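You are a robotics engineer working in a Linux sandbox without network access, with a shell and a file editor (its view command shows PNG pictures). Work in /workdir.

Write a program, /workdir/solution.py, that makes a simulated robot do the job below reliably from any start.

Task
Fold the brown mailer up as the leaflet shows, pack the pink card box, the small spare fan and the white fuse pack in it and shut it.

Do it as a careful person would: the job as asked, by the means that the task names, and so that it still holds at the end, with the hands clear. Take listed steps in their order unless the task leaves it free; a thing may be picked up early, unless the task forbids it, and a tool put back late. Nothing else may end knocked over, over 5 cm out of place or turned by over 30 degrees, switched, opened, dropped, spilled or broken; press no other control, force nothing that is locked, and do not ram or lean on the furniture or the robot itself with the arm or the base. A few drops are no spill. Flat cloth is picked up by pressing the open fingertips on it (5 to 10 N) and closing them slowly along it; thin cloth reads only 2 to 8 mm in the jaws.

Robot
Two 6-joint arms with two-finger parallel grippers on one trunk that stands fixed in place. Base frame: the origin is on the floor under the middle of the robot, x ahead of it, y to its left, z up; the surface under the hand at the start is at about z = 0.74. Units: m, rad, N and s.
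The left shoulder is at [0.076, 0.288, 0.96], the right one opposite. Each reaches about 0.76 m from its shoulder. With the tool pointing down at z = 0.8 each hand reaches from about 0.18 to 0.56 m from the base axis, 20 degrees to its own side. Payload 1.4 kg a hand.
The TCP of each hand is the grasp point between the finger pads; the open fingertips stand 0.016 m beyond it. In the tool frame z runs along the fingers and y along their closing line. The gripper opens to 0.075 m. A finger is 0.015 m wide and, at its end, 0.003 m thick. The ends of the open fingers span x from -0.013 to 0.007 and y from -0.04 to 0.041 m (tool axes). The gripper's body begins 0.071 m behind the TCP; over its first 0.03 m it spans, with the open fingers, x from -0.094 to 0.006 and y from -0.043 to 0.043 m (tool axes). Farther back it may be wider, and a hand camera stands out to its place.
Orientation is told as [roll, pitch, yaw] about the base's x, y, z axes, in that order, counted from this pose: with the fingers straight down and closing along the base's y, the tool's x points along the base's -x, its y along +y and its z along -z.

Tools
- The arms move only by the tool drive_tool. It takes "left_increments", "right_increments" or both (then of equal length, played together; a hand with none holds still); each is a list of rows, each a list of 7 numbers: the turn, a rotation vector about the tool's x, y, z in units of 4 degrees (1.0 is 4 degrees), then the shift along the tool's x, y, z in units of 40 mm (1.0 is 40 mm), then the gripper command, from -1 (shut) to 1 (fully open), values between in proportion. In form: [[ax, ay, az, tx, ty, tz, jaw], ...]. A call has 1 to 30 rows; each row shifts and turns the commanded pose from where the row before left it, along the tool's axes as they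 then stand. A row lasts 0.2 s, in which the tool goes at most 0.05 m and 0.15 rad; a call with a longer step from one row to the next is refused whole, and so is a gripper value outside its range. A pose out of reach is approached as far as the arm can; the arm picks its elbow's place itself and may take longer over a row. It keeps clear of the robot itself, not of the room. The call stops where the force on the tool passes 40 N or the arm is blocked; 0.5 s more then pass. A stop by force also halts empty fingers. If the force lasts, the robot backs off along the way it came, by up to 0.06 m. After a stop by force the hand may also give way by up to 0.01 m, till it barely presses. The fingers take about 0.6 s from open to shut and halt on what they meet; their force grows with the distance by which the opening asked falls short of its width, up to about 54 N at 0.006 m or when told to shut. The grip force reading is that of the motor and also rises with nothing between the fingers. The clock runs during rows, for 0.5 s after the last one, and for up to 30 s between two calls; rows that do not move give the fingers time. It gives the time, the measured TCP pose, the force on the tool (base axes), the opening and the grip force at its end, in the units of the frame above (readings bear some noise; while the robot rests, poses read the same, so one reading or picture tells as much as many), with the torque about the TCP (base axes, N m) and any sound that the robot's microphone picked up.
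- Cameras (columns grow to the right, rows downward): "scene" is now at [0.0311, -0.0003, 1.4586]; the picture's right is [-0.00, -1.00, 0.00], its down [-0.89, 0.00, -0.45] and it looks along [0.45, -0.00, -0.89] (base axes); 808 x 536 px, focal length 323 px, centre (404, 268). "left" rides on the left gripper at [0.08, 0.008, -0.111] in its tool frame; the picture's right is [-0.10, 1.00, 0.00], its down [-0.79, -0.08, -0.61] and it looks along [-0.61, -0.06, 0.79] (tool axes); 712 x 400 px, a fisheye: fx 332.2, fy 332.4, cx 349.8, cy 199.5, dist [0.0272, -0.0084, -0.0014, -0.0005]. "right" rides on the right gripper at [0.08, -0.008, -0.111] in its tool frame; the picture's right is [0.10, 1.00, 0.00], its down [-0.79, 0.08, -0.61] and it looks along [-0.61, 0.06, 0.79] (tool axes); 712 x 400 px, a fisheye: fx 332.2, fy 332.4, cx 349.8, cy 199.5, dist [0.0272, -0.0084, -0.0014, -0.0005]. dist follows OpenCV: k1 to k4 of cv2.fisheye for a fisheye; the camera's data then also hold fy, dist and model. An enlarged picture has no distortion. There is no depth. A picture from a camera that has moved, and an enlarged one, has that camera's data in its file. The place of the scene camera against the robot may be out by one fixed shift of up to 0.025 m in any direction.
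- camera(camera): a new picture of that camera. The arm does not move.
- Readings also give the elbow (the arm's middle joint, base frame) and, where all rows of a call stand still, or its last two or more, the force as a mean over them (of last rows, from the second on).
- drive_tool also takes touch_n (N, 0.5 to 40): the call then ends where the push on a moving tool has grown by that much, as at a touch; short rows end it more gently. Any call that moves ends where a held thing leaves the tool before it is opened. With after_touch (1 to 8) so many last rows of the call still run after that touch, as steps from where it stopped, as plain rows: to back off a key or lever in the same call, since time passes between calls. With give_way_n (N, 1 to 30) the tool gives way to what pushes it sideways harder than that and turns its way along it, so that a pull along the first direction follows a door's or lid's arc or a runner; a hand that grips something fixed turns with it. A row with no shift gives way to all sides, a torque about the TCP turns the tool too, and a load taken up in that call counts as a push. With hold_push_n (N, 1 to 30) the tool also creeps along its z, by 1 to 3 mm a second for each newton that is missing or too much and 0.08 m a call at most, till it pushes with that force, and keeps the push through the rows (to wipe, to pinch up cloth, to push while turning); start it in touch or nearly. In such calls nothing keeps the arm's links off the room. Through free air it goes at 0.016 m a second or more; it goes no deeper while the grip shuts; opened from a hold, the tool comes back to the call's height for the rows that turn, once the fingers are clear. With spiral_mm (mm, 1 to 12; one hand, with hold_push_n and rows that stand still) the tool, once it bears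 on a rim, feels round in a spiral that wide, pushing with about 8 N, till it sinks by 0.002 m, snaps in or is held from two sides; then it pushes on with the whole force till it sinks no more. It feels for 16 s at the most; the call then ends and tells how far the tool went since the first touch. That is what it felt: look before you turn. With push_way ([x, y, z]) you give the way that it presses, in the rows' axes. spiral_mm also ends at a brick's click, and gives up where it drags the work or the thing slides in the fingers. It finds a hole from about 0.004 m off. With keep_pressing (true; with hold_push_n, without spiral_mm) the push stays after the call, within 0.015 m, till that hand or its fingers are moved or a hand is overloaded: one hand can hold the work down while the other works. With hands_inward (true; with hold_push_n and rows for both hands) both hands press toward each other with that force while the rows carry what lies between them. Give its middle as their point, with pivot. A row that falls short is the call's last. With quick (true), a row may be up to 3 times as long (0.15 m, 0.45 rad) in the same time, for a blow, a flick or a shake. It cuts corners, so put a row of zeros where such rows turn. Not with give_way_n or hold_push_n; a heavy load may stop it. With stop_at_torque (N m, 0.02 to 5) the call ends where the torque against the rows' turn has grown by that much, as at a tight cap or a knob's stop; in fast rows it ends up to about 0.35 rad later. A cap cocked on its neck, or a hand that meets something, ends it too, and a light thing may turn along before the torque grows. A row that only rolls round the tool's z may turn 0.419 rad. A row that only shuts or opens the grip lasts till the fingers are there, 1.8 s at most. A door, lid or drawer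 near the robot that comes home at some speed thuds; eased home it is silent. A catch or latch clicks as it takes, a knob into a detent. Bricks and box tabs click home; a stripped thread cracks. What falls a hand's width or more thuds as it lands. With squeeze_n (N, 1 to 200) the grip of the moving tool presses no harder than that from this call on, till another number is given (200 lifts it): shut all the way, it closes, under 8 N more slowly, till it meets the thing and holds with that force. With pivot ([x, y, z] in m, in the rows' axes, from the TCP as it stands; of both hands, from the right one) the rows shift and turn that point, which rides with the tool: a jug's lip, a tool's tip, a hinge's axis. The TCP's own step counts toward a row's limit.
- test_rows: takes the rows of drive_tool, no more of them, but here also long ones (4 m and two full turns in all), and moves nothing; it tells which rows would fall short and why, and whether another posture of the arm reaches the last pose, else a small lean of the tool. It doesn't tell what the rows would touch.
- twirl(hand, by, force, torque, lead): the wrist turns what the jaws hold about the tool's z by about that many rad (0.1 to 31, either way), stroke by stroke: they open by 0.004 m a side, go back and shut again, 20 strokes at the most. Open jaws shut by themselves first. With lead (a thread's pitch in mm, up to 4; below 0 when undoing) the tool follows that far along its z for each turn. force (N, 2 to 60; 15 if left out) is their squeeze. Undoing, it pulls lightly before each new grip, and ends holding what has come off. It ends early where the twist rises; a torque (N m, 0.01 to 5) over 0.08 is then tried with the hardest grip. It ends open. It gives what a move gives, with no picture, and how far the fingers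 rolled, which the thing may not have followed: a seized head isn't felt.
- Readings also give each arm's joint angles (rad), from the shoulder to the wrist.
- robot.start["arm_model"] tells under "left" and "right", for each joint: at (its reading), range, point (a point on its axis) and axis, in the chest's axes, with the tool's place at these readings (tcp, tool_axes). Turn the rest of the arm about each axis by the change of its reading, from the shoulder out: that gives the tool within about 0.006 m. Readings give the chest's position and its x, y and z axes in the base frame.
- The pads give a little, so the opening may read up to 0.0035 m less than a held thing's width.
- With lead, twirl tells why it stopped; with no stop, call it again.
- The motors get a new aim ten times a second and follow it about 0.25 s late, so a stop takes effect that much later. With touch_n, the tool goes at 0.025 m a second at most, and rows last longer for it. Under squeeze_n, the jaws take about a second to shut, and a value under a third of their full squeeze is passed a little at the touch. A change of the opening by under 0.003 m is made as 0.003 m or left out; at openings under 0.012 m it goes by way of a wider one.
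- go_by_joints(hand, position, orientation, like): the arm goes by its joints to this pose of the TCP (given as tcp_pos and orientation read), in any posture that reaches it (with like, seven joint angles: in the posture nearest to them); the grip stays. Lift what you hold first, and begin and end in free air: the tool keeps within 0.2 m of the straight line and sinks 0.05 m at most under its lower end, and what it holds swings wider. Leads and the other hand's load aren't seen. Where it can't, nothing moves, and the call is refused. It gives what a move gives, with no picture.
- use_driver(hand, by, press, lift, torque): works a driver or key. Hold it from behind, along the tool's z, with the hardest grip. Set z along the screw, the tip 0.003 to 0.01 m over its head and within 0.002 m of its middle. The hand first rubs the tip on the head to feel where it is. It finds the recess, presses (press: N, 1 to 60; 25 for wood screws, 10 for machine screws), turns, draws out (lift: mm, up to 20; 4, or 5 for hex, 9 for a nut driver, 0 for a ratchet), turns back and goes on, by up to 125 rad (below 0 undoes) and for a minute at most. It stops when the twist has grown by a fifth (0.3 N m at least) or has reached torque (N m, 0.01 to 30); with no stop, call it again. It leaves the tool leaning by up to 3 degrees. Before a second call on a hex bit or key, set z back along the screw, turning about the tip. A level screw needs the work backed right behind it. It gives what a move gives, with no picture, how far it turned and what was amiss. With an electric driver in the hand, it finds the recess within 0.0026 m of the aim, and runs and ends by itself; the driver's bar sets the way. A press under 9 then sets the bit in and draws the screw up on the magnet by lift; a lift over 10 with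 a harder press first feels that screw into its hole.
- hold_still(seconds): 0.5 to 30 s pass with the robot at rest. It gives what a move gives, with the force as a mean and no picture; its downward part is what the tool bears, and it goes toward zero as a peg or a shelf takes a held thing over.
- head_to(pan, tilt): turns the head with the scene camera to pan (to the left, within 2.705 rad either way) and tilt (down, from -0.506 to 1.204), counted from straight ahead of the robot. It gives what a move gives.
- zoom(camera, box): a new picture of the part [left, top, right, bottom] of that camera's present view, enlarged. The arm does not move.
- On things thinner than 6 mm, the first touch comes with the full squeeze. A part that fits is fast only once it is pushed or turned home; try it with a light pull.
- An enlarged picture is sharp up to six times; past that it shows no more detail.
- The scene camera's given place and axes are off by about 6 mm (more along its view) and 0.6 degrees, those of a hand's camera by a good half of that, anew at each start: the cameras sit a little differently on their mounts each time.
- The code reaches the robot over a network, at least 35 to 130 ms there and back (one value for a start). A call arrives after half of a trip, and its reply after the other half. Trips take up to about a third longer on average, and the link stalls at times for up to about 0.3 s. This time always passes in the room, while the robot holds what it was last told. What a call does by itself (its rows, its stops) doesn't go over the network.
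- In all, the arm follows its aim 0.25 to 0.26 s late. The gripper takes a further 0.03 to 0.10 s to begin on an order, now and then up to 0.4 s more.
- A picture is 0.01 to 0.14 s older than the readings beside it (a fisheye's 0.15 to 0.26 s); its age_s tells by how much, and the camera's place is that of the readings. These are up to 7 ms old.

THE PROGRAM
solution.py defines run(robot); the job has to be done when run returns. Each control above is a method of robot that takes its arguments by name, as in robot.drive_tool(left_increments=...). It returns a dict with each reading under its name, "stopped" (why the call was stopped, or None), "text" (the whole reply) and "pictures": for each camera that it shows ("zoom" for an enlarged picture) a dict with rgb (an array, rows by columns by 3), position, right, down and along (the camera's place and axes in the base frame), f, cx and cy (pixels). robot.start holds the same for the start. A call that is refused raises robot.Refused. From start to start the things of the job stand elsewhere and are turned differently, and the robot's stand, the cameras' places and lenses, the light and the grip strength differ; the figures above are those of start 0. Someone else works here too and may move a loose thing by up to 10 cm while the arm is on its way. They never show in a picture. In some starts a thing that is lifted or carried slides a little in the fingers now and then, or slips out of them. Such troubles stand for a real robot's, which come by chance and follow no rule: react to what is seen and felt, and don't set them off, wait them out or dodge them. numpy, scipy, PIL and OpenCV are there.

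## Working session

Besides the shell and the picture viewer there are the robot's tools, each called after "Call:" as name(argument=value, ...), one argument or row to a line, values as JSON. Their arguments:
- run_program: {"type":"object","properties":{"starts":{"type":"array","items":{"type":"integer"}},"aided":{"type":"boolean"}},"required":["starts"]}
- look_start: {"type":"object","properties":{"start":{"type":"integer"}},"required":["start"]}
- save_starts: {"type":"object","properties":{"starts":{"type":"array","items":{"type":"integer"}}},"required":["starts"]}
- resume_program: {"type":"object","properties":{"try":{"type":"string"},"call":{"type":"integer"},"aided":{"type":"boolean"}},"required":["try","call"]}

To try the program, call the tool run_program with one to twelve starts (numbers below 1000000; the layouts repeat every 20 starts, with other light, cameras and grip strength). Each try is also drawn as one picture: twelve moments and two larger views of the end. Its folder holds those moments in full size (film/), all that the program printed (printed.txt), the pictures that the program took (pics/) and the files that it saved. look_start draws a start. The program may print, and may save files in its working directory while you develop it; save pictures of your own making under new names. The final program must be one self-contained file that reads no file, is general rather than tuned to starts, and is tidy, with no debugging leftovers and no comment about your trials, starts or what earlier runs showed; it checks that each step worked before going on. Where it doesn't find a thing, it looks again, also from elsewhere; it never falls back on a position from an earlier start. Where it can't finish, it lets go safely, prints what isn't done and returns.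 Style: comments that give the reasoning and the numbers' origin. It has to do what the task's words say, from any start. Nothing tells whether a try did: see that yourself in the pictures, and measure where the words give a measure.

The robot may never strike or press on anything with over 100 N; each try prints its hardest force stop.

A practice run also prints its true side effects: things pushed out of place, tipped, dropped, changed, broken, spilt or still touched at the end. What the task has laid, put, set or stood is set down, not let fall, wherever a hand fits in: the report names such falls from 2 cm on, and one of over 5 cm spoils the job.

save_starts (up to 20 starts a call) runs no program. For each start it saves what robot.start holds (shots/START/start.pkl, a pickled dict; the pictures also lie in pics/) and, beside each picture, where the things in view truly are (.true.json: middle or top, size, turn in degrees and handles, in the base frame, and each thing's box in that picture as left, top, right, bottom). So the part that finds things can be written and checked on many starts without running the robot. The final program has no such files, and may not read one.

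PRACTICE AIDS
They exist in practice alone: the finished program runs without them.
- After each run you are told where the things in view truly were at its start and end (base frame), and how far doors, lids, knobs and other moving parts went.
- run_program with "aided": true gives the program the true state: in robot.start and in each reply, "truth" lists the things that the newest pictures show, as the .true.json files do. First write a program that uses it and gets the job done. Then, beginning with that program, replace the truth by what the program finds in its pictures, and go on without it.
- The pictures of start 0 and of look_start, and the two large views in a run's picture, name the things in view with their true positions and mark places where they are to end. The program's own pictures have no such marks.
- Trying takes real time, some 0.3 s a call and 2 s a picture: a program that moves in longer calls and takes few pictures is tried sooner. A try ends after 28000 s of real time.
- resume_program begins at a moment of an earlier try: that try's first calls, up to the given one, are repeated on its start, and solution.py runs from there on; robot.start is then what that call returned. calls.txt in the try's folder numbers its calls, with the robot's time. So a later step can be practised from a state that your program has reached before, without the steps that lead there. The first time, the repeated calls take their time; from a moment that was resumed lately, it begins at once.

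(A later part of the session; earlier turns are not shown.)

```bash
cd /workdir && cat model.py chk0.py plan0.py dev.py
```

```text
# mailer model, mm, origin on the table under the middle of the base
CARD = 2.8
def _panels():
    a = np.radians(np.linspace(0, 90, 5))
    notch = [(11*np.cos(t), -115+11*np.sin(t)) for t in a]
    corner = [(53+20*np.cos(t), 250.5+20*np.sin(t)) for t in a]
    def both(half): return half+[(-u, v) for u, v in half[::-1] if abs(u) > 1e-6]
    ear = [(85, 54.8), (129.7, 55.2), (133.2, 59), (133.2, 97), (109.5, 111.3), (85, 113)]
    P = {'base': (None, 0, (0, 0), both([(88.2, -51.5), (88.2, 51.5)])),
         'front': ('base', 51.5, (0, -1), both([(86, -51.5), (86, -115)]+notch)),
         'back': ('base', 51.5, (0, 1), both([(86, 51.5), (86, 114.4)])),
         'lid': ('back', 114.4, (0, 1), both([(78, 114.4), (78, 214.1)])),
         'tuck': ('lid', 214.1, (0, 1), both([(73, 214.1)]+corner))}
    for n, s in (('R', 1), ('L', -1)):
        side = {'fear': ('front', 85, [(u, -v) for u, v in ear]), 'bear': ('back', 85, ear),
                'outer': ('base', 88.2, [(88.2, -53.3), (151.3, -53.3), (151.3, 53.3), (88.2, 53.3)]),
                'top': ('outer'+n, 151.3, [(151.3, -51), (158.1, -51), (158.1, 51), (151.3, 51)]),
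                'inner': ('top'+n, 158.1, [(158.1, -49), (220.3, -46.3), (220.3, 46.3), (158.1, 49)]),
                'wing': ('lid', 77, [(77, 117.5), (89, 119.3), (99.5, 124), (116, 139), (131.7, 160.5), (131.7, 190), (77, 208)])}
        for k, (parent, d, poly) in side.items():
            P[k+n] = (parent, d, (s, 0), [(s*u, v) for u, v in poly])
    out = {}
    for k, (parent, d, o, poly) in P.items():
        poly = np.array(poly, float)
        if np.sum(poly[:, 0]*np.roll(poly[:, 1], -1)-poly[:, 1]*np.roll(poly[:, 0], -1)) < 0: poly = poly[::-1]
        out[k] = (parent, np.array([d*o[0], d*o[1], 0.]), np.array([o[1], -o[0], 0.]), poly)
    return out
PANELS = _panels()
def frames(ang):
    """per panel (R, t): flat (u, v, w off the mid-plane) -> box frame"""
    F = {}
    for k, (parent, p, axis, _) in PANELS.items():
        if parent is None: F[k] = (np.eye(3), np.array([0, 0, CARD/2])); continue
        R, t = F[parent]; Q = turn(axis*np.radians(ang.get(k, 0)))
        F[k] = (R@Q, t+R@(p-Q@p))
    return F
def on(ang, k, u, v, w=0.):
    R, t = frames(ang)[k]; return R@np.array([u, v, w], float)+t
# offline clearance checks (dev only)
def _finger():
    Z=[16,3,-11,-30,-48,-58,-64]; XL=[-6,-19,-34,-54,-73,-94,-94]; TH=[3,5.5,8,14,20,20,20]; P=[]
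    for z in [16,12,8,4,-1,-6,-12,-18,-25,-32,-40,-48,-56,-64]:
        xl=np.interp(-z,-np.array(Z),XL); t=np.interp(-z,-np.array(Z),TH)
        for x in np.linspace(xl,6.5,max(3,int((6.5-xl)/9)+1)): P+=[(x,0,z),(x,t,z)]
        if t>7: P+=[(xl,t/2,z),(6.5,t/2,z)]
    return np.array(P)
FING=_finger(); NF=len(FING)
def spheres(h,q,gap):
    """mm, world; returns (n,4). first NF: finger +y, next NF: finger -y"""
    p,R,P,A=chain(h,q)
    L=[np.c_[(FING+[0,gap/2,0])*[1,s,1],np.zeros(NF)] for s in (1,-1)]
    L.append([(x,y,-76,14) for x in (-80,-62,-44,-26,-8) for y in (-30,-10,10,30)])
    L.append([(-44,0,z,31) for z in (-105,-130,-155)])
    L.append([(x,SIDE[h]*8*(x+20)/104,-118,r) for x,r in ((5,8),(20,8),(35,8),(50,8),(62,8),(84,20))])
    S=np.vstack(L).astype(float); S[:,:3]=S[:,:3]@R.T+p
    up=SIDE[h]*A[4]; ax=(P[4]-P[3])/74; fa=rz(-SIDE[h]*q[0])@ry(q[1]+q[2]-np.pi/2)[:,0]
    W=[(*(P[4]+55*up),42),(*P[4],36),(*(P[3]+40*up+30*ax),36),(*P[3],45)]+[(*(P[3]-fa*t),42) for t in np.linspace(30,240,7)]
    return np.vstack([S,W])
def sgap(A,B):
    a=np.r_[A[:2*NF:3],A[2*NF:]]; b=np.r_[B[:2*NF:3],B[2*NF:]]
    return (np.linalg.norm(a[:,None,:3]-b[None,:,:3],axis=2)-a[:,None,3]-b[None,:,3]).min()
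def stand(S):
    return min((np.hypot(np.maximum(S[:,0]-162,0),np.maximum(S[:,2]-890,0))-S[:,3]).min(),(np.hypot(S[:,0],S[:,1])-S[:,3]-60).min())
def poly_d(poly,xy):
    a=poly; e=np.roll(poly,-1,0)-a; d=xy[:,None]-a; t=np.clip((d*e).sum(2)/(e*e).sum(1),0,1)
    dist=np.linalg.norm(d-t[...,None]*e,axis=2).min(1)
    cr=((a[:,1]>xy[:,None,1])!=(a[:,1]+e[:,1]>xy[:,None,1]))&(d[...,0]<e[:,0]*d[...,1]/np.where(abs(e[:,1])<1e-9,1e-9,e[:,1]))
    return np.where(cr.sum(1)%2==1,0,dist)
def panel_d(F,S):
    """S in box frame -> {panel: distances}"""
    out={}
    for k,(R,t) in F.items():
        l=(S[:,:3]-t)@R; poly=PANELS[k][3]; lo,hi=poly.min(0),poly.max(0)
        d=np.linalg.norm(np.c_[np.maximum(np.maximum(lo-l[:,:2],l[:,:2]-hi),0),l[:,2]],axis=1)-S[:,3]; near=d<25
        if near.any(): d[near]=np.hypot(poly_d(poly,l[near,:2]),l[near,2])-S[near,3]
        out[k]=d-CARD/2
    return out
class Place:
    def __init__(s,x,y,yaw,R=None,z=0): s.c=np.array([x,y,740.+z]); s.R=rz(np.radians(yaw))@(np.eye(3) if R is None else R)
    def q(s,h,p,R,gap=0,f=0):
        Rw=s.R@R; return inverse(h,s.c+s.R@np.array(p,float)-Rw@[0,f*(gap/2+1.5),16],Rw)
    def box(s,S): return np.c_[(S[:,:3]-s.c)@s.R,S[:,3]]
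def check(pl,h,p,R,gap=0,f=0,ang=None,other=None,skip=(),tipskip=(),F=None,near=14):
    q=pl.q(h,p,R,gap,f); m=margin(q); o={'joint':np.degrees(m)}
    if m<-0.3: return o,None
    S=spheres(h,q,gap); o['stand']=stand(S); big=np.r_[np.tile(FING[:,2]<0,2),np.ones(len(S)-2*NF,bool)]
    o['table']=(S[big,2]-S[big,3]).min()-740
    if other is not None: o['hands']=sgap(S,other)
    if ang is not None or F is not None:
        B=pl.box(S); far=np.r_[np.tile(FING[:,2]<16-near,2),np.ones(len(S)-2*NF,bool)]
        for k,d in panel_d(F or frames(ang),B).items():
            if k in skip: o[k]=d[2*NF:].min()
            elif k in tipskip: o[k]=d[far].min()
            else: o[k]=d.min()
    return o,S
def brief(o,n=4): return ' '.join(f'{k}:{v:.0f}' for k,v in sorted(o.items(),key=lambda e:e[1])[:n])
def tool(az,tilt,roll):
    """box frame. az: where the hand stands seen from the tip (0=+u, -90=front); tilt from vertical; roll 0: camera on the hand's low side"""
    return rz(np.radians(az))@ry(np.radians(tilt))@np.diag([1.,-1,-1])@rz(np.radians(roll))
PARK = {h: dict(p=(250, 420*s, 934), R=DOWN, frame=WORLD) for h, s in SIDE.items()}
def room(b, h, pose, other):
    """least clearance (mm) of one arm from the other, the robot's stand, the table and the mailer"""
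    q = inverse(h, *pose[:2]); m = margin(q)
    if m < 0.05: return 1000*(m-0.05)
    S = spheres(h, q, max(pose[2], 0)); c = min(sgap(S, other), stand(S), (S[:, 2]-S[:, 3]).min()-TABLE-10)
    B = np.c_[b.box.local(S[:, :3]), S[:, 3]]
    return min(c, min(d.min() for d in panel_d(frames(b.ang), B).values()))
def travel(b, h, frame, goal):
    arm = b.arms[h]; o = b.arms['left' if h == 'right' else 'right']; other = spheres(o.hand, inverse(o.hand, *o.goal), max(o.gap, 0))
    goal = dict(goal, F=(0, 0, 0), joints=True); f = goal.get('f', 0); goal.setdefault('gap', arm.gap)
    p0, R0 = arm.goal; here = p0+R0@tip_offset(f, arm.gap); there, R1 = frame.point(goal['p']), frame.R@goal['R']
    def via(p, R): return dict(goal, p=p, R=R, frame=WORLD)
    routes = [[goal]]
    for d in (vec(0, 0, 60), vec(-30, 70*SIDE[h], 40), vec(0, 0, 120), vec(-60, 140*SIDE[h], 80)):
        routes += [[via(there+d, R1), goal], [via(here+d, R0), goal], [via(here+d, R0), via(there+d, R1), goal]]
    routes += [[dict(goal, **PARK[h]), goal]]
    enough = min(25, room(b, h, (p0, R0, arm.gap), other)-2, room(b, h, arm.plan([goal], frame)[-1], other)-2); best = (-1e9, None)
    for route in routes:
        if any(margin(inverse(h, *arm.plan([dict(w, joints=False, n=1)], frame)[-1][:2])) < 0.05 for w in route[:-1]): continue
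        c = min(room(b, h, e, other) for e in arm.plan(route, frame))
        if c > best[0]: best = (c, route)
        if c >= enough: break
    if best[0] < 12: say('   CLOSE', h, round(best[0]), round(enough), len(best[1]))
    b.move(frame, {h: best[1]})
CAL={(0, 'left'): [-0.0159, 0.0305, -0.0231, 0.0392, 0.0149, 0.0199, 0.002, -0.0002, -0.0019, 0.002, -0.0089, -0.0004, 0.0, -0.0057, 0.0039, 0.0147, -0.0047, -0.0043], (0, 'right'): [0.0013, -0.0486, 0.0361, -0.0502, -0.0191, 0.0235, 0.0057, -0.0011, -0.003, -0.001, 0.0018, 0.0008, 0.0, 0.0134, 0.007, 0.0094, 0.0126, -0.0005], (7, 'left'): [-0.0088, 0.0205, -0.0264, 0.0299, 0.01, 0.0248, 0.0007, -0.0024, -0.0028, -0.0063, -0.0002, 0.0002, -0.0, -0.0017, 0.0052, 0.015, -0.002, 0.0002], (7, 'right'): [-0.0079, -0.0208, 0.0133, -0.0206, -0.0213, -0.0009, -0.0041, 0.0048, -0.0042, 0.0056, 0.0014, -0.0015, -0.0, 0.0062, 0.007, 0.0062, 0.0027, 0.0003]}
import pickle
np.set_printoptions(precision=2,suppress=True,linewidth=200)
def say(*a):
    with open('log.txt','a') as f: print(*a,file=f)
def DEBUG(b,paths):
    n=max(map(len,paths.values())); g=[]
    for k in sorted(set(list(range(0,n,3))+[n-1])):
        S={h:spheres(h,inverse(h,*e[:2]),max(e[2],0)) for h in SIDE for e in [paths[h][k] if h in paths else (*b.arms[h].goal,b.arms[h].gap)]}
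        g.append((sgap(S['left'],S['right']),min(stand(a) for a in S.values()),min((a[2*NF:,2]-a[2*NF:,3]).min() for a in S.values())-TABLE))
    g=np.min(g,0)
    if g.min()<8: say('   TIGHT hands,stand,table',np.round(g))
TN={'front wall':'front','back wall':'back','lid':'lid','tuck flap':'tuck'}
for _n,_w in (('R','right'),('L','left')): TN.update({_w+' front ear':'fear'+_n,_w+' back ear':'bear'+_n,_w+' outer wall':'outer'+_n,_w+' wall top':'top'+_n,_w+' inner wall':'inner'+_n,_w+' lid wing':'wing'+_n})
class Dev(Body):
    def __init__(s,robot,start):
        super().__init__(robot); s.ang={}; s.T={}; s.shown={}; s.box=None
        for h,a in s.arms.items(): a.errors=np.array(CAL[start,h]); a.rebase()
        s.truth(robot.start); s.scene={k:v for k,v in robot.start['pictures']['scene'].items() if k!='rgb'}
    def note(s,r): super().note(r); s.truth(r)
    def truth(s,r):
        for t in r.get('truth',[]):
            n=t['name'].replace('brown mailer ',''); s.T[n]=t
            if n in TN: s.ang[TN[n]]=t['now']
            elif 'now' in t: s.ang[n]=t['now']
        m=s.T['brown mailer']; s.box=on_table(1000*m['centre'][0],1000*m['centre'][1],m['yaw']); s.M=(round(1000*m['centre'][0]),round(1000*m['centre'][1]),round(1000*m['centre'][2])-741,m['yaw'],m['tilt'])
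    def rep(s,tag,*hs,f=0,frame=None):
        fr=frame or s.box; o=tag+' '
        for h in hs: a=s.arms[h]; o+=f"{h[0]}{np.round(fr.local(a.tip(f))).astype(int).tolist()} g{a.opening:.0f} F{np.round(a.force@fr.R).astype(int).tolist()} ".replace(', ',',')
        st=dict(M=s.M,**{k:round(v) for k,v in s.ang.items()})
        say(o+' '.join(f'{k}={v}'.replace(' ','') for k,v in st.items() if s.shown.get(k,0)!=v)); s.shown=st
    def look(s,half=240,up=40):
        pic=s.scene
        d=(s.box.origin+[20,0,up])/1000-pic['position']; z=d@pic['along']
        u=pic['cx']+pic['f']*(d@pic['right'])/z; v=pic['cy']+pic['f']*(d@pic['down'])/z
        w=pic['f']*half/1000/z; hh=w*536/808
        r=s.robot.zoom(camera='scene',box=[int(u-w),int(v-hh),int(u+w),int(v+hh)]); s.truth(r); return r
    def snap(s,h): s.truth(s.robot.camera(camera=h))
    def park(s,*hs):
        s.move(WORLD,{h:[dict(p=(250,420*SIDE[h],934),R=DOWN,joints=True,F=(0,0,0))] for h in hs or SIDE})
    def mark(s,name):
        s.wait(0.5); say('MARK',name,s.reply['time'])
        pickle.dump(({h:a.__dict__ for h,a in s.arms.items()},s.ang,s.T,s.scene),open(f'ck_{name}.pkl','wb'))
def resumed(robot,start):
    import base64
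    A,ang,T,scene=pickle.loads(base64.b64decode(CK)); s=Dev.__new__(Dev); Body.__init__(s,robot); s.ang,s.T,s.shown,s.scene=ang,T,{},scene
    for h,a in s.arms.items(): a.__dict__.update(A[h])
    s.truth(robot.start); return s
```

```bash
cd /workdir && cat steps.py pack.py exp.py
```

```text
GRIP_U = 55
def worker(s): return 'right' if s > 0 else 'left'
def holder(s): return 'left' if s > 0 else 'right'
def fold_front(b, box, top=146):
    H, W = 'left', 'right'
    b.move(box, {H: [dict(p=(-55, 55, 60), R=axes((0.95, 0, -1), y=(0, 1, 0)), gap=75, joints=True), dict(p=(-55, 55, 10)), dict(p=(-55, 55, 2), step=3), dict(F=(0, 0, -20))]})
    R = axes((-0.45, sind(17), -cosd(17)), x=(1, 0, 0)); f = np.sign(-R[1, 1])
    def at(a, k=1):
        v, z = (-46-62.5*cosd(a), -16+62.5*sind(a)) if a < 73 else (-51.5-46*cosd(a), 46*sind(a))
        return dict(p=(50, v, z), F=k*vec(0, 3*max(sind(a), a < 90), 3*cosd(a)), step=4, f=f)
    b.move(box, {W: [dict(p=(50, -125, 50), R=R, gap=75, f=f, joints=True), dict(p=(50, -125, -14), step=8), dict(p=(50, -110, -14), F=(0, 4, 0), step=3)]+[at(a) for a in range(5, top+1, 5)]})
    b.rep('top'); b.wait(10); b.rep('held')
    b.move(box, {W: [at(a, 0) for a in range(top-6, 60, -8)]+[dict(p=(50, -100, 100))]})
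    b.move(box, {H: [dict(F=(0, 0, 0)), dict(by=(-30, 0, 100))]}); b.rep('front')
def grip_R(s, lean=40): return axes((s*sind(lean), 0, -cosd(lean)), x=(-s, 0, 0))
def front_grip(s, lean, tilt=0, z=0):
    Q = rx(rad(tilt)); o = vec(0, -51.5, 0)
    return dict(p=o+Q@vec(-GRIP_U*s, 0, 32)+[0, 0, z], R=Q@grip_R(s, lean))
def take_front(b, box, s, lean=40):
    g = front_grip(s, lean)
    b.move(box, {holder(s): [dict(p=g['p']-g['R'][:, 2]*75, R=g['R'], gap=45, joints=True), dict(g, step=10), dict(gap=-5, n=5)]})
def lean_tool(az, tilt, roll, s=1):
    R = rz(rad(az))@ry(rad(tilt))@np.diag([1., -1, -1])@rz(rad(roll))
    return R if s > 0 else np.diag([-1., 1, 1])@R@np.diag([1., -1, 1])
def carry(b, s, box, to, lean=40):
    b.move(box, {holder(s): [dict(front_grip(s, lean, 15, 25), F=(0, 0, 0), step=8), dict(front_grip(s, lean, 15, 25), frame=to, step=12), dict(front_grip(s, lean), frame=to, step=5)]})
def crease_back(b, box, lean, top=64):
    R = lean_tool(45, 32, 70)
    b.move(box, {'right': [dict(p=(70, 76, 50), R=R, gap=0, joints=True), dict(p=(50, 76, 12)), dict(p=(50, 76, 4), step=3), dict(F=(0, 0, -9))]})
    def at(a, F=0):
        g = front_grip(1, lean, -a/8); g['p'] = g['p']+103*vec(0, 1-cosd(a), sind(a))
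        return dict(g, F=F*vec(0, sind(a), cosd(a)), step=8)
    b.move(box, {'left': [at(a, 1.5) for a in np.linspace(0, top, 13)[1:]]}); b.wait(6); b.rep('beta')
    b.move(box, {'left': [at(a) for a in np.linspace(top, 30, 7)[1:]]})
    b.move(box, {'right': [dict(F=(0, 0, 0)), dict(by=(30, 0, 45)), dict(by=(110, -10, 30))]}); b.park('right')
    b.move(box, {'left': [at(a) for a in range(25, -1, -5)]}); b.rep('lowered')
def lid_grip(back, lid=0):
    R, t = frames(dict(back=back, lid=lid))['lid']
    return dict(p=R@[60, 180, 0]+t, R=R@axes((-cosd(40), -sind(40), 0), x=(sind(40), -cosd(40), 0)))
def let_go(b, h, back=80):
    a = b.arms[h]; b.move(WORLD, {h: [dict(F=(0, 0, 0)), dict(gap=45, n=5), dict(by=-a.goal[1][:, 2]*back)]}); b.park(h)
def held_box(b, s):
    arm = b.arms[holder(s)]; tip = arm.tip(); n = arm.actual()[1][:, 1]; n = n*np.sign(n@(arm.goal[1]@grip_R(s).T)[:, 1]) if 0 else n*grip_R(s)[1, 1]
    v = vec(n[0], n[1], 0)/np.hypot(n[0], n[1]); u = np.cross(v, (0, 0, 1)); up = np.cross(u, n)
    hinge = tip-up*(tip[2]-TABLE-CARD/2)/up[2]
    return Frame(hinge+51.5*v+GRIP_U*s*u-[0, 0, CARD/2], np.c_[u, v, (0, 0, 1)])
def sweep(b, h, frame, at, stops, force, most, extra=lambda a: np.zeros(3), f=0, tag=''):
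    """follow the arc at(a) from stop to stop; the push along it is learnt from the lag"""
    def way(a): d = at(a+.5)['p']-at(a-.5)['p']; return d/np.linalg.norm(d)
    for a0, a1 in zip(stops, stops[1:]):
        n = max(2, int(abs(a1-a0)/4))
        b.move(frame, {h: [dict(at(a), F=force*way(a)+extra(a), step=8) for a in np.linspace(a0, a1, n+1)[1:]]})
        more, lag = b.arms[h].shortfall(frame.R@way(a1), f); b.rep(f'{tag} {a1} f{force:.1f} lag{lag:.0f}')
        force = np.clip(force+0.8*more, 0, most)
    return force
def fold_back(b, a0, lean, top=160):
    b.move(held_box(b, 1), {'left': [dict(front_grip(1, lean, 22), F=(0, 0, -12))]}); box = held_box(b, 1)
    g = lid_grip(a0)
    b.move(box, {'right': [dict(p=g['p']-g['R'][:, 2]*70, R=g['R'], gap=70, joints=True), dict(g, step=10), dict(gap=-5, n=5)]}); b.rep('lid pinched', 'right', frame=box)
    def lid(a): return np.interp(a, (25, 60, 95, 160), (0, -5, -8, -62))
    def at(a): return lid_grip(a, lid(a))
    def extra(a): return -np.interp(a, (25, 55), (0, 4))*vec(0, cosd(a), sind(a))
    F = sweep(b, 'right', box, at, (a0, 45, 62, 80, 98, 110, 122, 134, 145, 153, top, top, top), 1, 14, extra, tag='back')
    b.look(); b.wait(10); b.rep('held', 'right', frame=box)
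    b.move(box, {'right': [dict(lid_grip(a, l), F=(0, 0, 0), step=8) for a, l in ((145, -52), (130, -40), (115, -25), (100, -5), (90, 8))]}); b.wait(4)
    b.move(box, {'right': [dict(lid_grip(90, -12), step=8)]}); let_go(b, 'right', 70); b.look(); b.rep('released')
def mirror(s, p): return vec(s*p[0], p[1], p[2])
def press_down(b, s, lean, tilt=5):
    b.move(held_box(b, s), {holder(s): [dict(front_grip(s, lean, tilt), F=(0, 0, -12))]}); return held_box(b, s)
EARS = {'bear': ((6, 60, 60), (-36, 60, 88)), 'fear': ((-25, 48, 75), (16, 50, 25))}
def fold_ear(b, s, box, ear, ang, top=156, hold=5):
    h = worker(s); sv = 1 if ear == 'bear' else -1
    def at(a, F=0):
        R = lean_tool(*[np.interp(a, (0, 160), k) for k in zip(*EARS[ear])])
        Q, t = frames({**ang, ear+'R': a})[ear+'R']; n = -Q[:, 2]
        p = Q@[85+35, sv*(51.5+25), 0]+t+n*(6.3*abs(n@R[:, 0])+3*abs(n@R[:, 1])+CARD/2)
        return dict(p=mirror(s, p), R=R if s > 0 else np.diag([-1., 1, 1])@R@np.diag([1., -1, 1]), F=mirror(s, -F*n), step=6)
    g = at(-32 if ear == 'bear' else -18)
    b.move(box, {h: [dict(p=g['p']-60*g['R'][:, 2], R=g['R'], gap=0, joints=True), g]})
    b.move(box, {h: [at(a, 1) for a in np.linspace(-12, top, 18)]}); b.rep(ear+' top', h, frame=box); b.wait(hold); b.rep('held')
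    g = at(60)
    b.move(box, {h: [at(a) for a in np.linspace(top-10, 60, 8)]+[dict(by=-70*g['R'][:, 2]+[0, 0, 30])]}); b.rep(ear)
def side_tool(s, lean, pitch=22):
    return ry(rad(s*lean))@rx(rad(pitch))@axes((0, 0, -1), x=(0, -1, 0))
def roll_side(b, s, hold):
    h, H = worker(s), holder(s); box = hold.box()
    def upper(outer, total, r=37):
        top = min(0.85*total, 85); return on(dict(outerR=outer, topR=top, innerR=total-top), 'innerR', 158.1+r, 0, -2.9)
    R = side_tool(s, 60); p = mirror(s, upper(20, 0))
    b.move(box, {h: [dict(p=p+[s*70, 0, 25], R=R, gap=0, f=s, joints=True)]})
    b.move(box, {H: [dict(hold.tipped, F=(0, 0, 0), step=8)]}); b.rep('lifted')
    b.move(box, {h: [dict(p=p+[s*40, 0, 0], f=s), dict(p=p, step=10)]})
    box = hold.set_down(box); b.rep('on finger', h, frame=box)
    b.move(box, {h: [dict(p=mirror(s, upper(a, 0)), f=s, gap=np.interp(a, (45, 90), (0, 70)), F=vec(-s*sind(a), 0, cosd(a)), step=8) for a in range(25, 91, 5)]}); b.rep('up')
    def at(total):
        p = upper(90, total, np.interp(total, (110, 160), (37, 54))); d = p-[92, 0, np.interp(total, (110, 160), (31, 12))]
        lean = np.clip(np.degrees(np.arctan2(d[2], -d[0])), 0, 60)
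        return dict(p=mirror(s, p), R=side_tool(s, lean), gap=min(np.hypot(d[0], d[2])-3, 70), f=s, F=(-s, 0, -1.5), step=6)
    for a0, a1 in ((10, 50), (60, 90), (100, 130), (140, 160)):
        b.move(box, {h: [at(a) for a in range(a0, a1+1, 10)]}); b.rep(f'roll {a1}', h, frame=box, f=s)
    return seat_tab(b, s, box)
def seat_tab(b, s, box):
    h = worker(s); b.sounds.clear()
    def rep(t): b.rep(f"{t} {b.reply[h+'_gripper_force']}", h, frame=box)
    b.move(box, {h: [dict(p=(s*91, 0, 12), R=side_tool(s, 0), gap=26, f=-s, F=(0, 0, -2.5), step=4)]}); rep('ready')
    for squeeze in (14, 20, 28):
        b.move(box, {h: [dict(gap=-5, n=8, f=0, p=(s*85, 0, 14), F=(0, 0, 0))]}, squeeze_n=squeeze); rep('pinched')
        if b.arms[h].opening < 10.5: break
    for F in (14, 18, 22, 26, 30):
        b.move(box, {h: [dict(p=(s*85, 0, 10), F=(0, 0, -F), n=3)]}); rep(f'press {F}')
        if b.sounds: break
    b.move(box, {h: [dict(F=(0, 0, 0)), dict(gap=26, n=4)]}); rep('opened')
    b.move(box, {h: [dict(p=(s*85, -15, 90))]}, squeeze_n=200); b.rep('side')
    return box
class FrontHold:
    def __init__(self, b, lean):
        self.b, self.hand = b, 'left'; self.down = front_grip(1, lean, 3)
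        self.tipped = front_grip(1, lean, 25, 40); self.tipped['R'] = ry(rad(-12))@self.tipped['R']
    def box(self): return held_box(self.b, 1)
    def set_down(self, box):
        self.b.move(box, {self.hand: [dict(self.down, step=6), dict(F=(0, 0, -12))]}); return self.box()
class SideHold(FrontHold):
    def __init__(self, b, s, box):
        self.b, self.s, self.hand = b, s, worker(s); R = side_tool(s, 0); p = vec(85*s, 0, 30)
        self.down = dict(p=p, R=R); self.tipped = dict(p=p+[0, 0, 12], R=ry(rad(13*s))@R)
        b.move(box, {self.hand: [dict(p=p+[0, -20, 55], R=R, gap=36, joints=True), dict(self.down, step=10), dict(gap=-5, n=5)]})
        self.v = box.local(b.arms[self.hand].tip())[1]
    def box(self):
        arm = self.b.arms[self.hand]; n = -arm.actual()[1][:, 1]; u = vec(n[0], n[1], 0)/np.hypot(n[0], n[1]); v = np.cross((0, 0, 1), u)
        o = arm.tip()-85.2*self.s*u-self.v*v; o[2] = TABLE; return Frame(o, np.c_[u, v, (0, 0, 1)])
    def carry(self, to):
        up = dict(p=self.down['p']+[0, 0, 12], R=self.down['R'])
        self.b.move(self.box(), {self.hand: [dict(up, F=(0, 0, 0), step=6), dict(up, frame=to, step=12)]}); return self.set_down(to)
def right_back_wall(b, s, box, back):
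    def at(a): return dict(p=mirror(s, on(dict(back=a, bearR=90), 'bearR', 85+30, 51.5+32)), R=rx(rad(a-75))@side_tool(s, 0, 15), step=6)
    g = at(back); h = worker(s)
    b.move(box, {h: [dict(p=g['p']-60*g['R'][:, 2], R=g['R'], gap=36, joints=True), dict(g, step=10), dict(gap=-5, n=5)]}, squeeze_n=8)
    b.move(box, {h: [at(a) for a in np.linspace(back, 96, 5)]}); b.rep('upright', h, frame=box)
    b.move(box, {h: [dict(gap=36, n=4), dict(by=(0, -25, 60))]}, squeeze_n=200); b.rep('righted')
def flip(s, R): return R if s > 0 else np.diag([-1., 1, 1])@R@np.diag([1., -1, 1])
def tuck_grip(s, lid, tuck, slant=30, side=1):
    R, t = frames(dict(back=89, lid=lid, tuck=tuck))['tuck']
    return dict(p=mirror(s, R@[26, 214.1+20, 0]+t), R=flip(s, R@axes((-cosd(slant), -sind(slant), 0), x=side*vec(sind(slant), -cosd(slant), 0))))
def ridge_grip(s, lid, tuck, slant=32):
    """the front fingertip on the tuck, the other on the lid"""
    ang = dict(back=90.5, lid=lid, tuck=tuck)
    A, B = on(ang, 'lid', 15, 214.1-34, -CARD/2), on(ang, 'tuck', 15, 214.1+41, -CARD/2); gap = np.linalg.norm(B-A)
    y = (B-A)/gap; inward = np.cross((1, 0, 0), y); z = cosd(slant)*inward-[sind(slant), 0, 0]
    return dict(p=mirror(s, B+1.5*y-6.3*sind(slant)*inward), R=flip(s, axes(z, y=y)), gap=gap-1, f=s, step=6)
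def fold_wing(b, s, box, lid, top=156):
    h = worker(s)
    def at(a):
        R = lean_tool(*[np.interp(a, (0, 160), k) for k in ((-6, -46), (74, 50), (88, -5))])
        Q, t = frames(dict(back=89, lid=np.interp(a, (0, 15, 70, 130), (lid, -3, -3, -20)), wingR=a))['wingR']; n = -Q[:, 2]
        p = Q@[77+42, 114.4+50, 0]+t+n*(6.3*abs(n@R[:, 0])+3*abs(n@R[:, 1])+CARD/2)
        return dict(p=mirror(s, p), R=flip(s, R), step=6)
    g = at(-30); travel(b, h, box, dict(p=g['p']-60*g['R'][:, 2], R=g['R'], gap=0)); b.move(box, {h: [g, at(0)]})
    sweep(b, h, box, at, (0, 30, 60, 90, 120, 140, top), 1.5, 4, tag='wing')
    b.wait(5); b.rep('held'); g = at(60)
    b.move(box, {h: [dict(at(a), F=(0, 0, 0)) for a in np.linspace(top-10, 60, 8)]+[dict(by=-70*g['R'][:, 2]+[0, 0, 20])]}); b.rep('wing')
def crease_tuck(b, s, box, lid, top=124):
    h = worker(s); g = tuck_grip(s, lid, 0, 60)
    def at(l, t, F): return dict(tuck_grip(s, l, t, 60), F=F, step=8)
    travel(b, h, box, dict(p=g['p']-55*g['R'][:, 2], R=g['R'], gap=60)); b.move(box, {h: [dict(g, step=10), dict(gap=-5, n=5)]}); b.rep('tuck pinched', h, frame=box)
    for a0, a1 in ((0, 30), (40, 90), (96, top)):
        b.move(box, {h: [at(np.interp(a, (50, top), (-18, -34)), a, (0, np.interp(a, (0, 20, top), (0, -0.5, -1.5)), -5)) for a in np.linspace(a0, a1, 6)]}); b.rep(f'tuck {a1}', h, frame=box)
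    b.wait(5)
    for L in (((-25, 105), (-10, 85), (0, 70), (15, 60)), ((25, 55), (36, 50))):
        b.move(box, {h: [at(l, t, (0, -1, -3.5)) for l, t in L]}); b.rep(f'lid {L[-1]}', h, frame=box)
    b.wait(3); g = tuck_grip(s, 12, 66, 60)
    b.move(box, {h: [dict(g, F=(0, 0, 0), step=8), dict(gap=40, n=4), dict(by=-55*g['R'][:, 2])]}); b.rep('tuck')
def shut_lid(b, s, box, lid, tuck):
    h = worker(s)
    def at(l, t, on_lid, on_tuck): return dict(ridge_grip(s, l, t), F=-on_lid*vec(0, cosd(l), sind(l))-on_tuck*vec(0, cosd(l+t), sind(l+t)))
    g = ridge_grip(s, lid, tuck); g['gap'] += 4; inward = -vec(0, cosd(lid+36), sind(lid+36))
    travel(b, h, box, dict(g, p=g['p']-45*inward)); b.move(box, {h: [g]}); b.snap(h); b.rep('on tuck', h, frame=box, f=s)
    extra = np.zeros(3)
    for L in ([(lid+8, tuck, 0.6, 0.2), (28, tuck, 1.2, 0.3), (38, tuck+3, 1.3, 0.3)], [(39, 85, 0.8, 1), (40, 95, 0.9, 1.4)], [(41, 106, 1.1, 1.8), (42, 116, 1.4, 2.1)], [(47, 116, 1.5, 2), (52, 116, 1.5, 2)], [(56, 116, 1.5, 2), (60, 116, 1.5, 2)], [(64, 115, 1.5, 2), (68, 113, 1.5, 1.8)]):
        b.move(box, {h: [dict(w, p=w['p']+extra) for w in (at(*e) for e in L)]}); want = ridge_grip(s, *L[-1][:2])['p']
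        b.snap(h); b.rep(f'lid {L[-1][:2]} {np.round(want)} {np.round(extra)}', h, frame=box, f=s)
        extra = np.clip(extra+0.8*(want-box.local(b.arms[h].tip(s))), -10, 10)
    b.mark('tucked')
    def press(l, line, gap, F):
        y = vec(0, -sind(line), cosd(line)); R = flip(s, axes(cosd(32)*np.cross((1, 0, 0), y)-[sind(32), 0, 0], y=y))
        return dict(p=mirror(s, on(dict(back=90.5, lid=l), 'lid', 15, 214.1-32, -CARD/2-3))+[0, 0, -4], R=R, f=-s, gap=gap, F=-F*vec(0, cosd(l), sind(l)), step=5)
    b.move(box, {h: [press(71, 116, 42, 2), press(77, 102, 52, 2.5)]}); b.snap(h); b.rep('tuck free', h, frame=box, f=-s)
    b.move(box, {h: [press(83, 92, 58, 2.5), press(88, 85, 58, 3)]}); b.rep('down', h, frame=box, f=-s)
    b.move(box, {h: [press(91, 85, 58, 6)]}); b.snap(h); b.rep('pressed', h, frame=box, f=-s); b.wait(10)
    b.move(box, {h: [dict(F=(0, 0, 0)), dict(by=(s*20, 0, 70), step=10)]}); b.rep('shut')
# name: length, width, the side that the jaws span, and in the tray: u, the way to the hand's camera, and the leans that fit
ITEMS = {'pink card box': dict(size=(70, 45), across=(90,), u=9, az=-90, leans=(27,)),
         'small spare fan': dict(size=(50, 50), across=(0, 90), u=-45, az=180, leans=(-15, 0, 10)),
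         'white fuse pack': dict(size=(55, 32), across=(0,), u=54, az=0, leans=(-15, 0, 10))}
def pack_item(b, name, xy, yaw):
    it = ITEMS[name]; h = 'left' if xy[1] > 0 else 'right'; box = b.box; best = (-9, None)
    width = it['size'][it['across'][0] == 90]; spot = vec(it['u'], 2, 0); at = Frame((*xy, TABLE), np.eye(3))
    for lean in it['leans']:
        for a in it['across']:
            for k in (-90, 90):
                R0, R1 = lean_tool(yaw+a+k, lean, 0), lean_tool(it['az'], lean, 0); z = 3+6.5*abs(sind(lean))
                poses = [(at.point((0, 0, z+d)), R0) for d in (0, 100)]+[(box.point(spot+[0, 0, z+d]), box.R@R1) for d in (0, 100)]
                m = min(margin(inverse(h, p-16*R[:, 2], R)) for p, R in poses)
                if m > best[0]: best = (m, R0, R1, z)
    m, R0, R1, z = best; say(name, m); gap = min(width+24, 75)
    travel(b, h, at, dict(p=(0, 0, 60), R=R0, gap=gap)); b.snap(h)
    b.move(at, {h: [dict(p=(0, 0, z), step=8), dict(gap=-5, n=7)]}, squeeze_n=10); b.rep('gripped', h, frame=at)
    b.move(at, {h: [dict(p=(0, 0, 110), step=12)]})
    out = vec(np.sign(it['u'])*3*(it['az'] != -90), 0, 0); high = spot+out+[0, 0, 100]
    b.move(box, {h: [dict(p=high+[0, -30, 0], R=R1, joints=True), dict(p=high+[0, 0, -25])]}); b.snap(h); b.rep('over', h, frame=box)
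    b.move(box, {h: [dict(p=spot+out+[0, 0, z+CARD+4], step=7), dict(p=spot+[0, 0, z+CARD-0.5], step=3)]}); b.rep('in', h, frame=box)
    b.move(box, {h: [dict(gap=width+6, n=5)]}); b.rep('open', h, frame=box)
    b.move(box, {h: [dict(by=(0, 0, 80), step=8), dict(by=(0, -30, 20))]}, squeeze_n=200); b.park(h); b.look(); t = b.T[name]
    b.rep(f"packed {np.round(b.box.local(1000*np.array(t['centre'])))} {t['yaw']-b.M[3]} {t['tilt']}")
def stage_item(b, name, xy, yaw, to):
    it = ITEMS[name]; h = 'left' if xy[1] > 0 else 'right'; best = (-9, None); at = Frame((*xy, TABLE), np.eye(3))
    width = it['size'][it['across'][0] == 90]
    for lean in (0, 15, 30, 40):
        for a in it['across']:
            for k in (-90, 90):
                R0 = lean_tool(yaw+a+k, lean, 0); z = 3+6.5*abs(sind(lean))
                m = min(margin(inverse(h, at.point((0, 0, z+d))-16*R0[:, 2], R0)) for d in (0, 50))
                if m > best[0]: best = (m, R0, z)
    m, R0, z = best; say(name, m)
    travel(b, h, at, dict(p=(0, 0, 50), R=R0, gap=75))
    b.move(at, {h: [dict(p=(0, 0, z), step=8), dict(gap=-5, n=7)]}, squeeze_n=10); b.rep('gripped', h, frame=at)
    b.move(WORLD, {h: [dict(by=(0, 0, 8), step=4), dict(p=(*to, TABLE+z+8), step=12), dict(by=(0, 0, -8), step=4), dict(gap=75, n=5), dict(by=(0, 0, 60))]})
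def first(b):
    b.park(); b.look(); box=b.box
    R=axes((0,0.35,-1),y=(-1,0,0))
    b.move(box,{h:[dict(p=(-s*170,62,60),R=R,gap=0,joints=True),dict(p=(-s*170,62,10)),dict(p=(-s*170,62,0),step=3),dict(p=(-s*170,-38,0),step=6),dict(p=(-s*170,-30,60))] for h,s in SIDE.items()})
    b.rep('pushed'); fold_front(b,b.box); b.park('right')
    take_front(b,b.box,1,20); b.rep('pinched','left')
    P1=on_table(392,0,-105); P2=on_table(420,55,-127)
    carry(b,1,b.box,P1,20); crease_back(b,P1,20); carry(b,1,P1,P2,20); b.rep('P2'); b.mark('P2')
def second(b):
    fold_back(b,b.ang['back'],20)
    P3=on_table(455,30,-100); carry(b,1,held_box(b,1),P3,20); b.mark('walls')
def ears(b,s,lean=20):
    box=press_down(b,s,lean); b.look(); b.rep('down'); ang=dict(front=85,back=b.ang['back'],lid=-12)
    fold_ear(b,s,box,'bear',ang); b.look(); fold_ear(b,s,box,'fear',ang); b.look(); b.rep('ears'); return box
def left_side(b,box):
    hold=SideHold(b,1,box); b.rep('taken','right'); let_go(b,'left'); box=hold.carry(on_table(450,-30,-80)); b.look(); b.rep('held R','right'); say(box.origin); ang=dict(front=87,back=85,lid=-18)
    box=b.box; hold.v=box.local(b.arms['right'].tip())[1]
    fold_ear(b,-1,box,'bear',ang,158); b.look(); fold_ear(b,-1,box,'fear',ang); b.look(); b.mark('earsL')
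    roll_side(b,-1,hold); b.park('left'); let_go(b,'right'); b.look(); b.rep('end'); b.mark('tray')
def drag(b,s,box,P):
    b.move(box,{holder(s):[dict(front_grip(s,20,0,6),F=(0,0,0),step=6),dict(front_grip(s,20,0,6),frame=P,step=10),dict(front_grip(s,20),frame=P)]})
def wings(b):
    for s,P in ((-1,on_table(450,-10,-72)),(1,on_table(450,10,-108))):
        b.look(); box=b.box; take_front(b,box,s,20); drag(b,s,box,P)
        b.box=box=press_down(b,s,20,0); b.look(); b.rep('held'); say(box.origin)
        fold_wing(b,s,box,b.ang['lid']); b.park(worker(s))
        if s>0: drag(b,s,held_box(b,s),on_table(460,0,-131))
        let_go(b,holder(s)); b.box=P; b.rep('wing done')
    b.mark('wings')
def close(b):
    b.look(); crease_tuck(b,1,b.box,b.ang['lid']); b.move(b.box,{'right':[dict(by=(50,0,30))]}); b.park('right'); b.look(); b.rep('creased'); b.mark('creased')
    shut_lid(b,1,b.box,b.ang['lid'],b.ang.get('tuck',55)); b.park(); b.look(); b.rep('end'); b.wait(30); b.look(); b.rep('later')
def packing(b):
    b.look(); box=b.box; take_front(b,box,1,20); drag(b,1,box,on_table(450,-20,-90)); let_go(b,'left'); b.look(); b.truth(b.robot.camera(camera='scene')); t=b.T['small spare fan']; stage_item(b,'small spare fan',1000*np.array(t['centre'][:2]),t['yaw'],(440,260)); b.park(); b.truth(b.robot.camera(camera='scene'))
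    for n in ITEMS:
        t=b.T[n]; pack_item(b,n,1000*np.array(t['centre'][:2]),t['yaw'])
    b.mark('packed')
def run(robot):
    b=resumed(robot,7); shut_lid(b,1,b.box,b.ang['lid'],b.ang.get('tuck',55)); b.park(); b.look(); b.rep('end'); b.wait(30); b.look(); b.rep('later')
```

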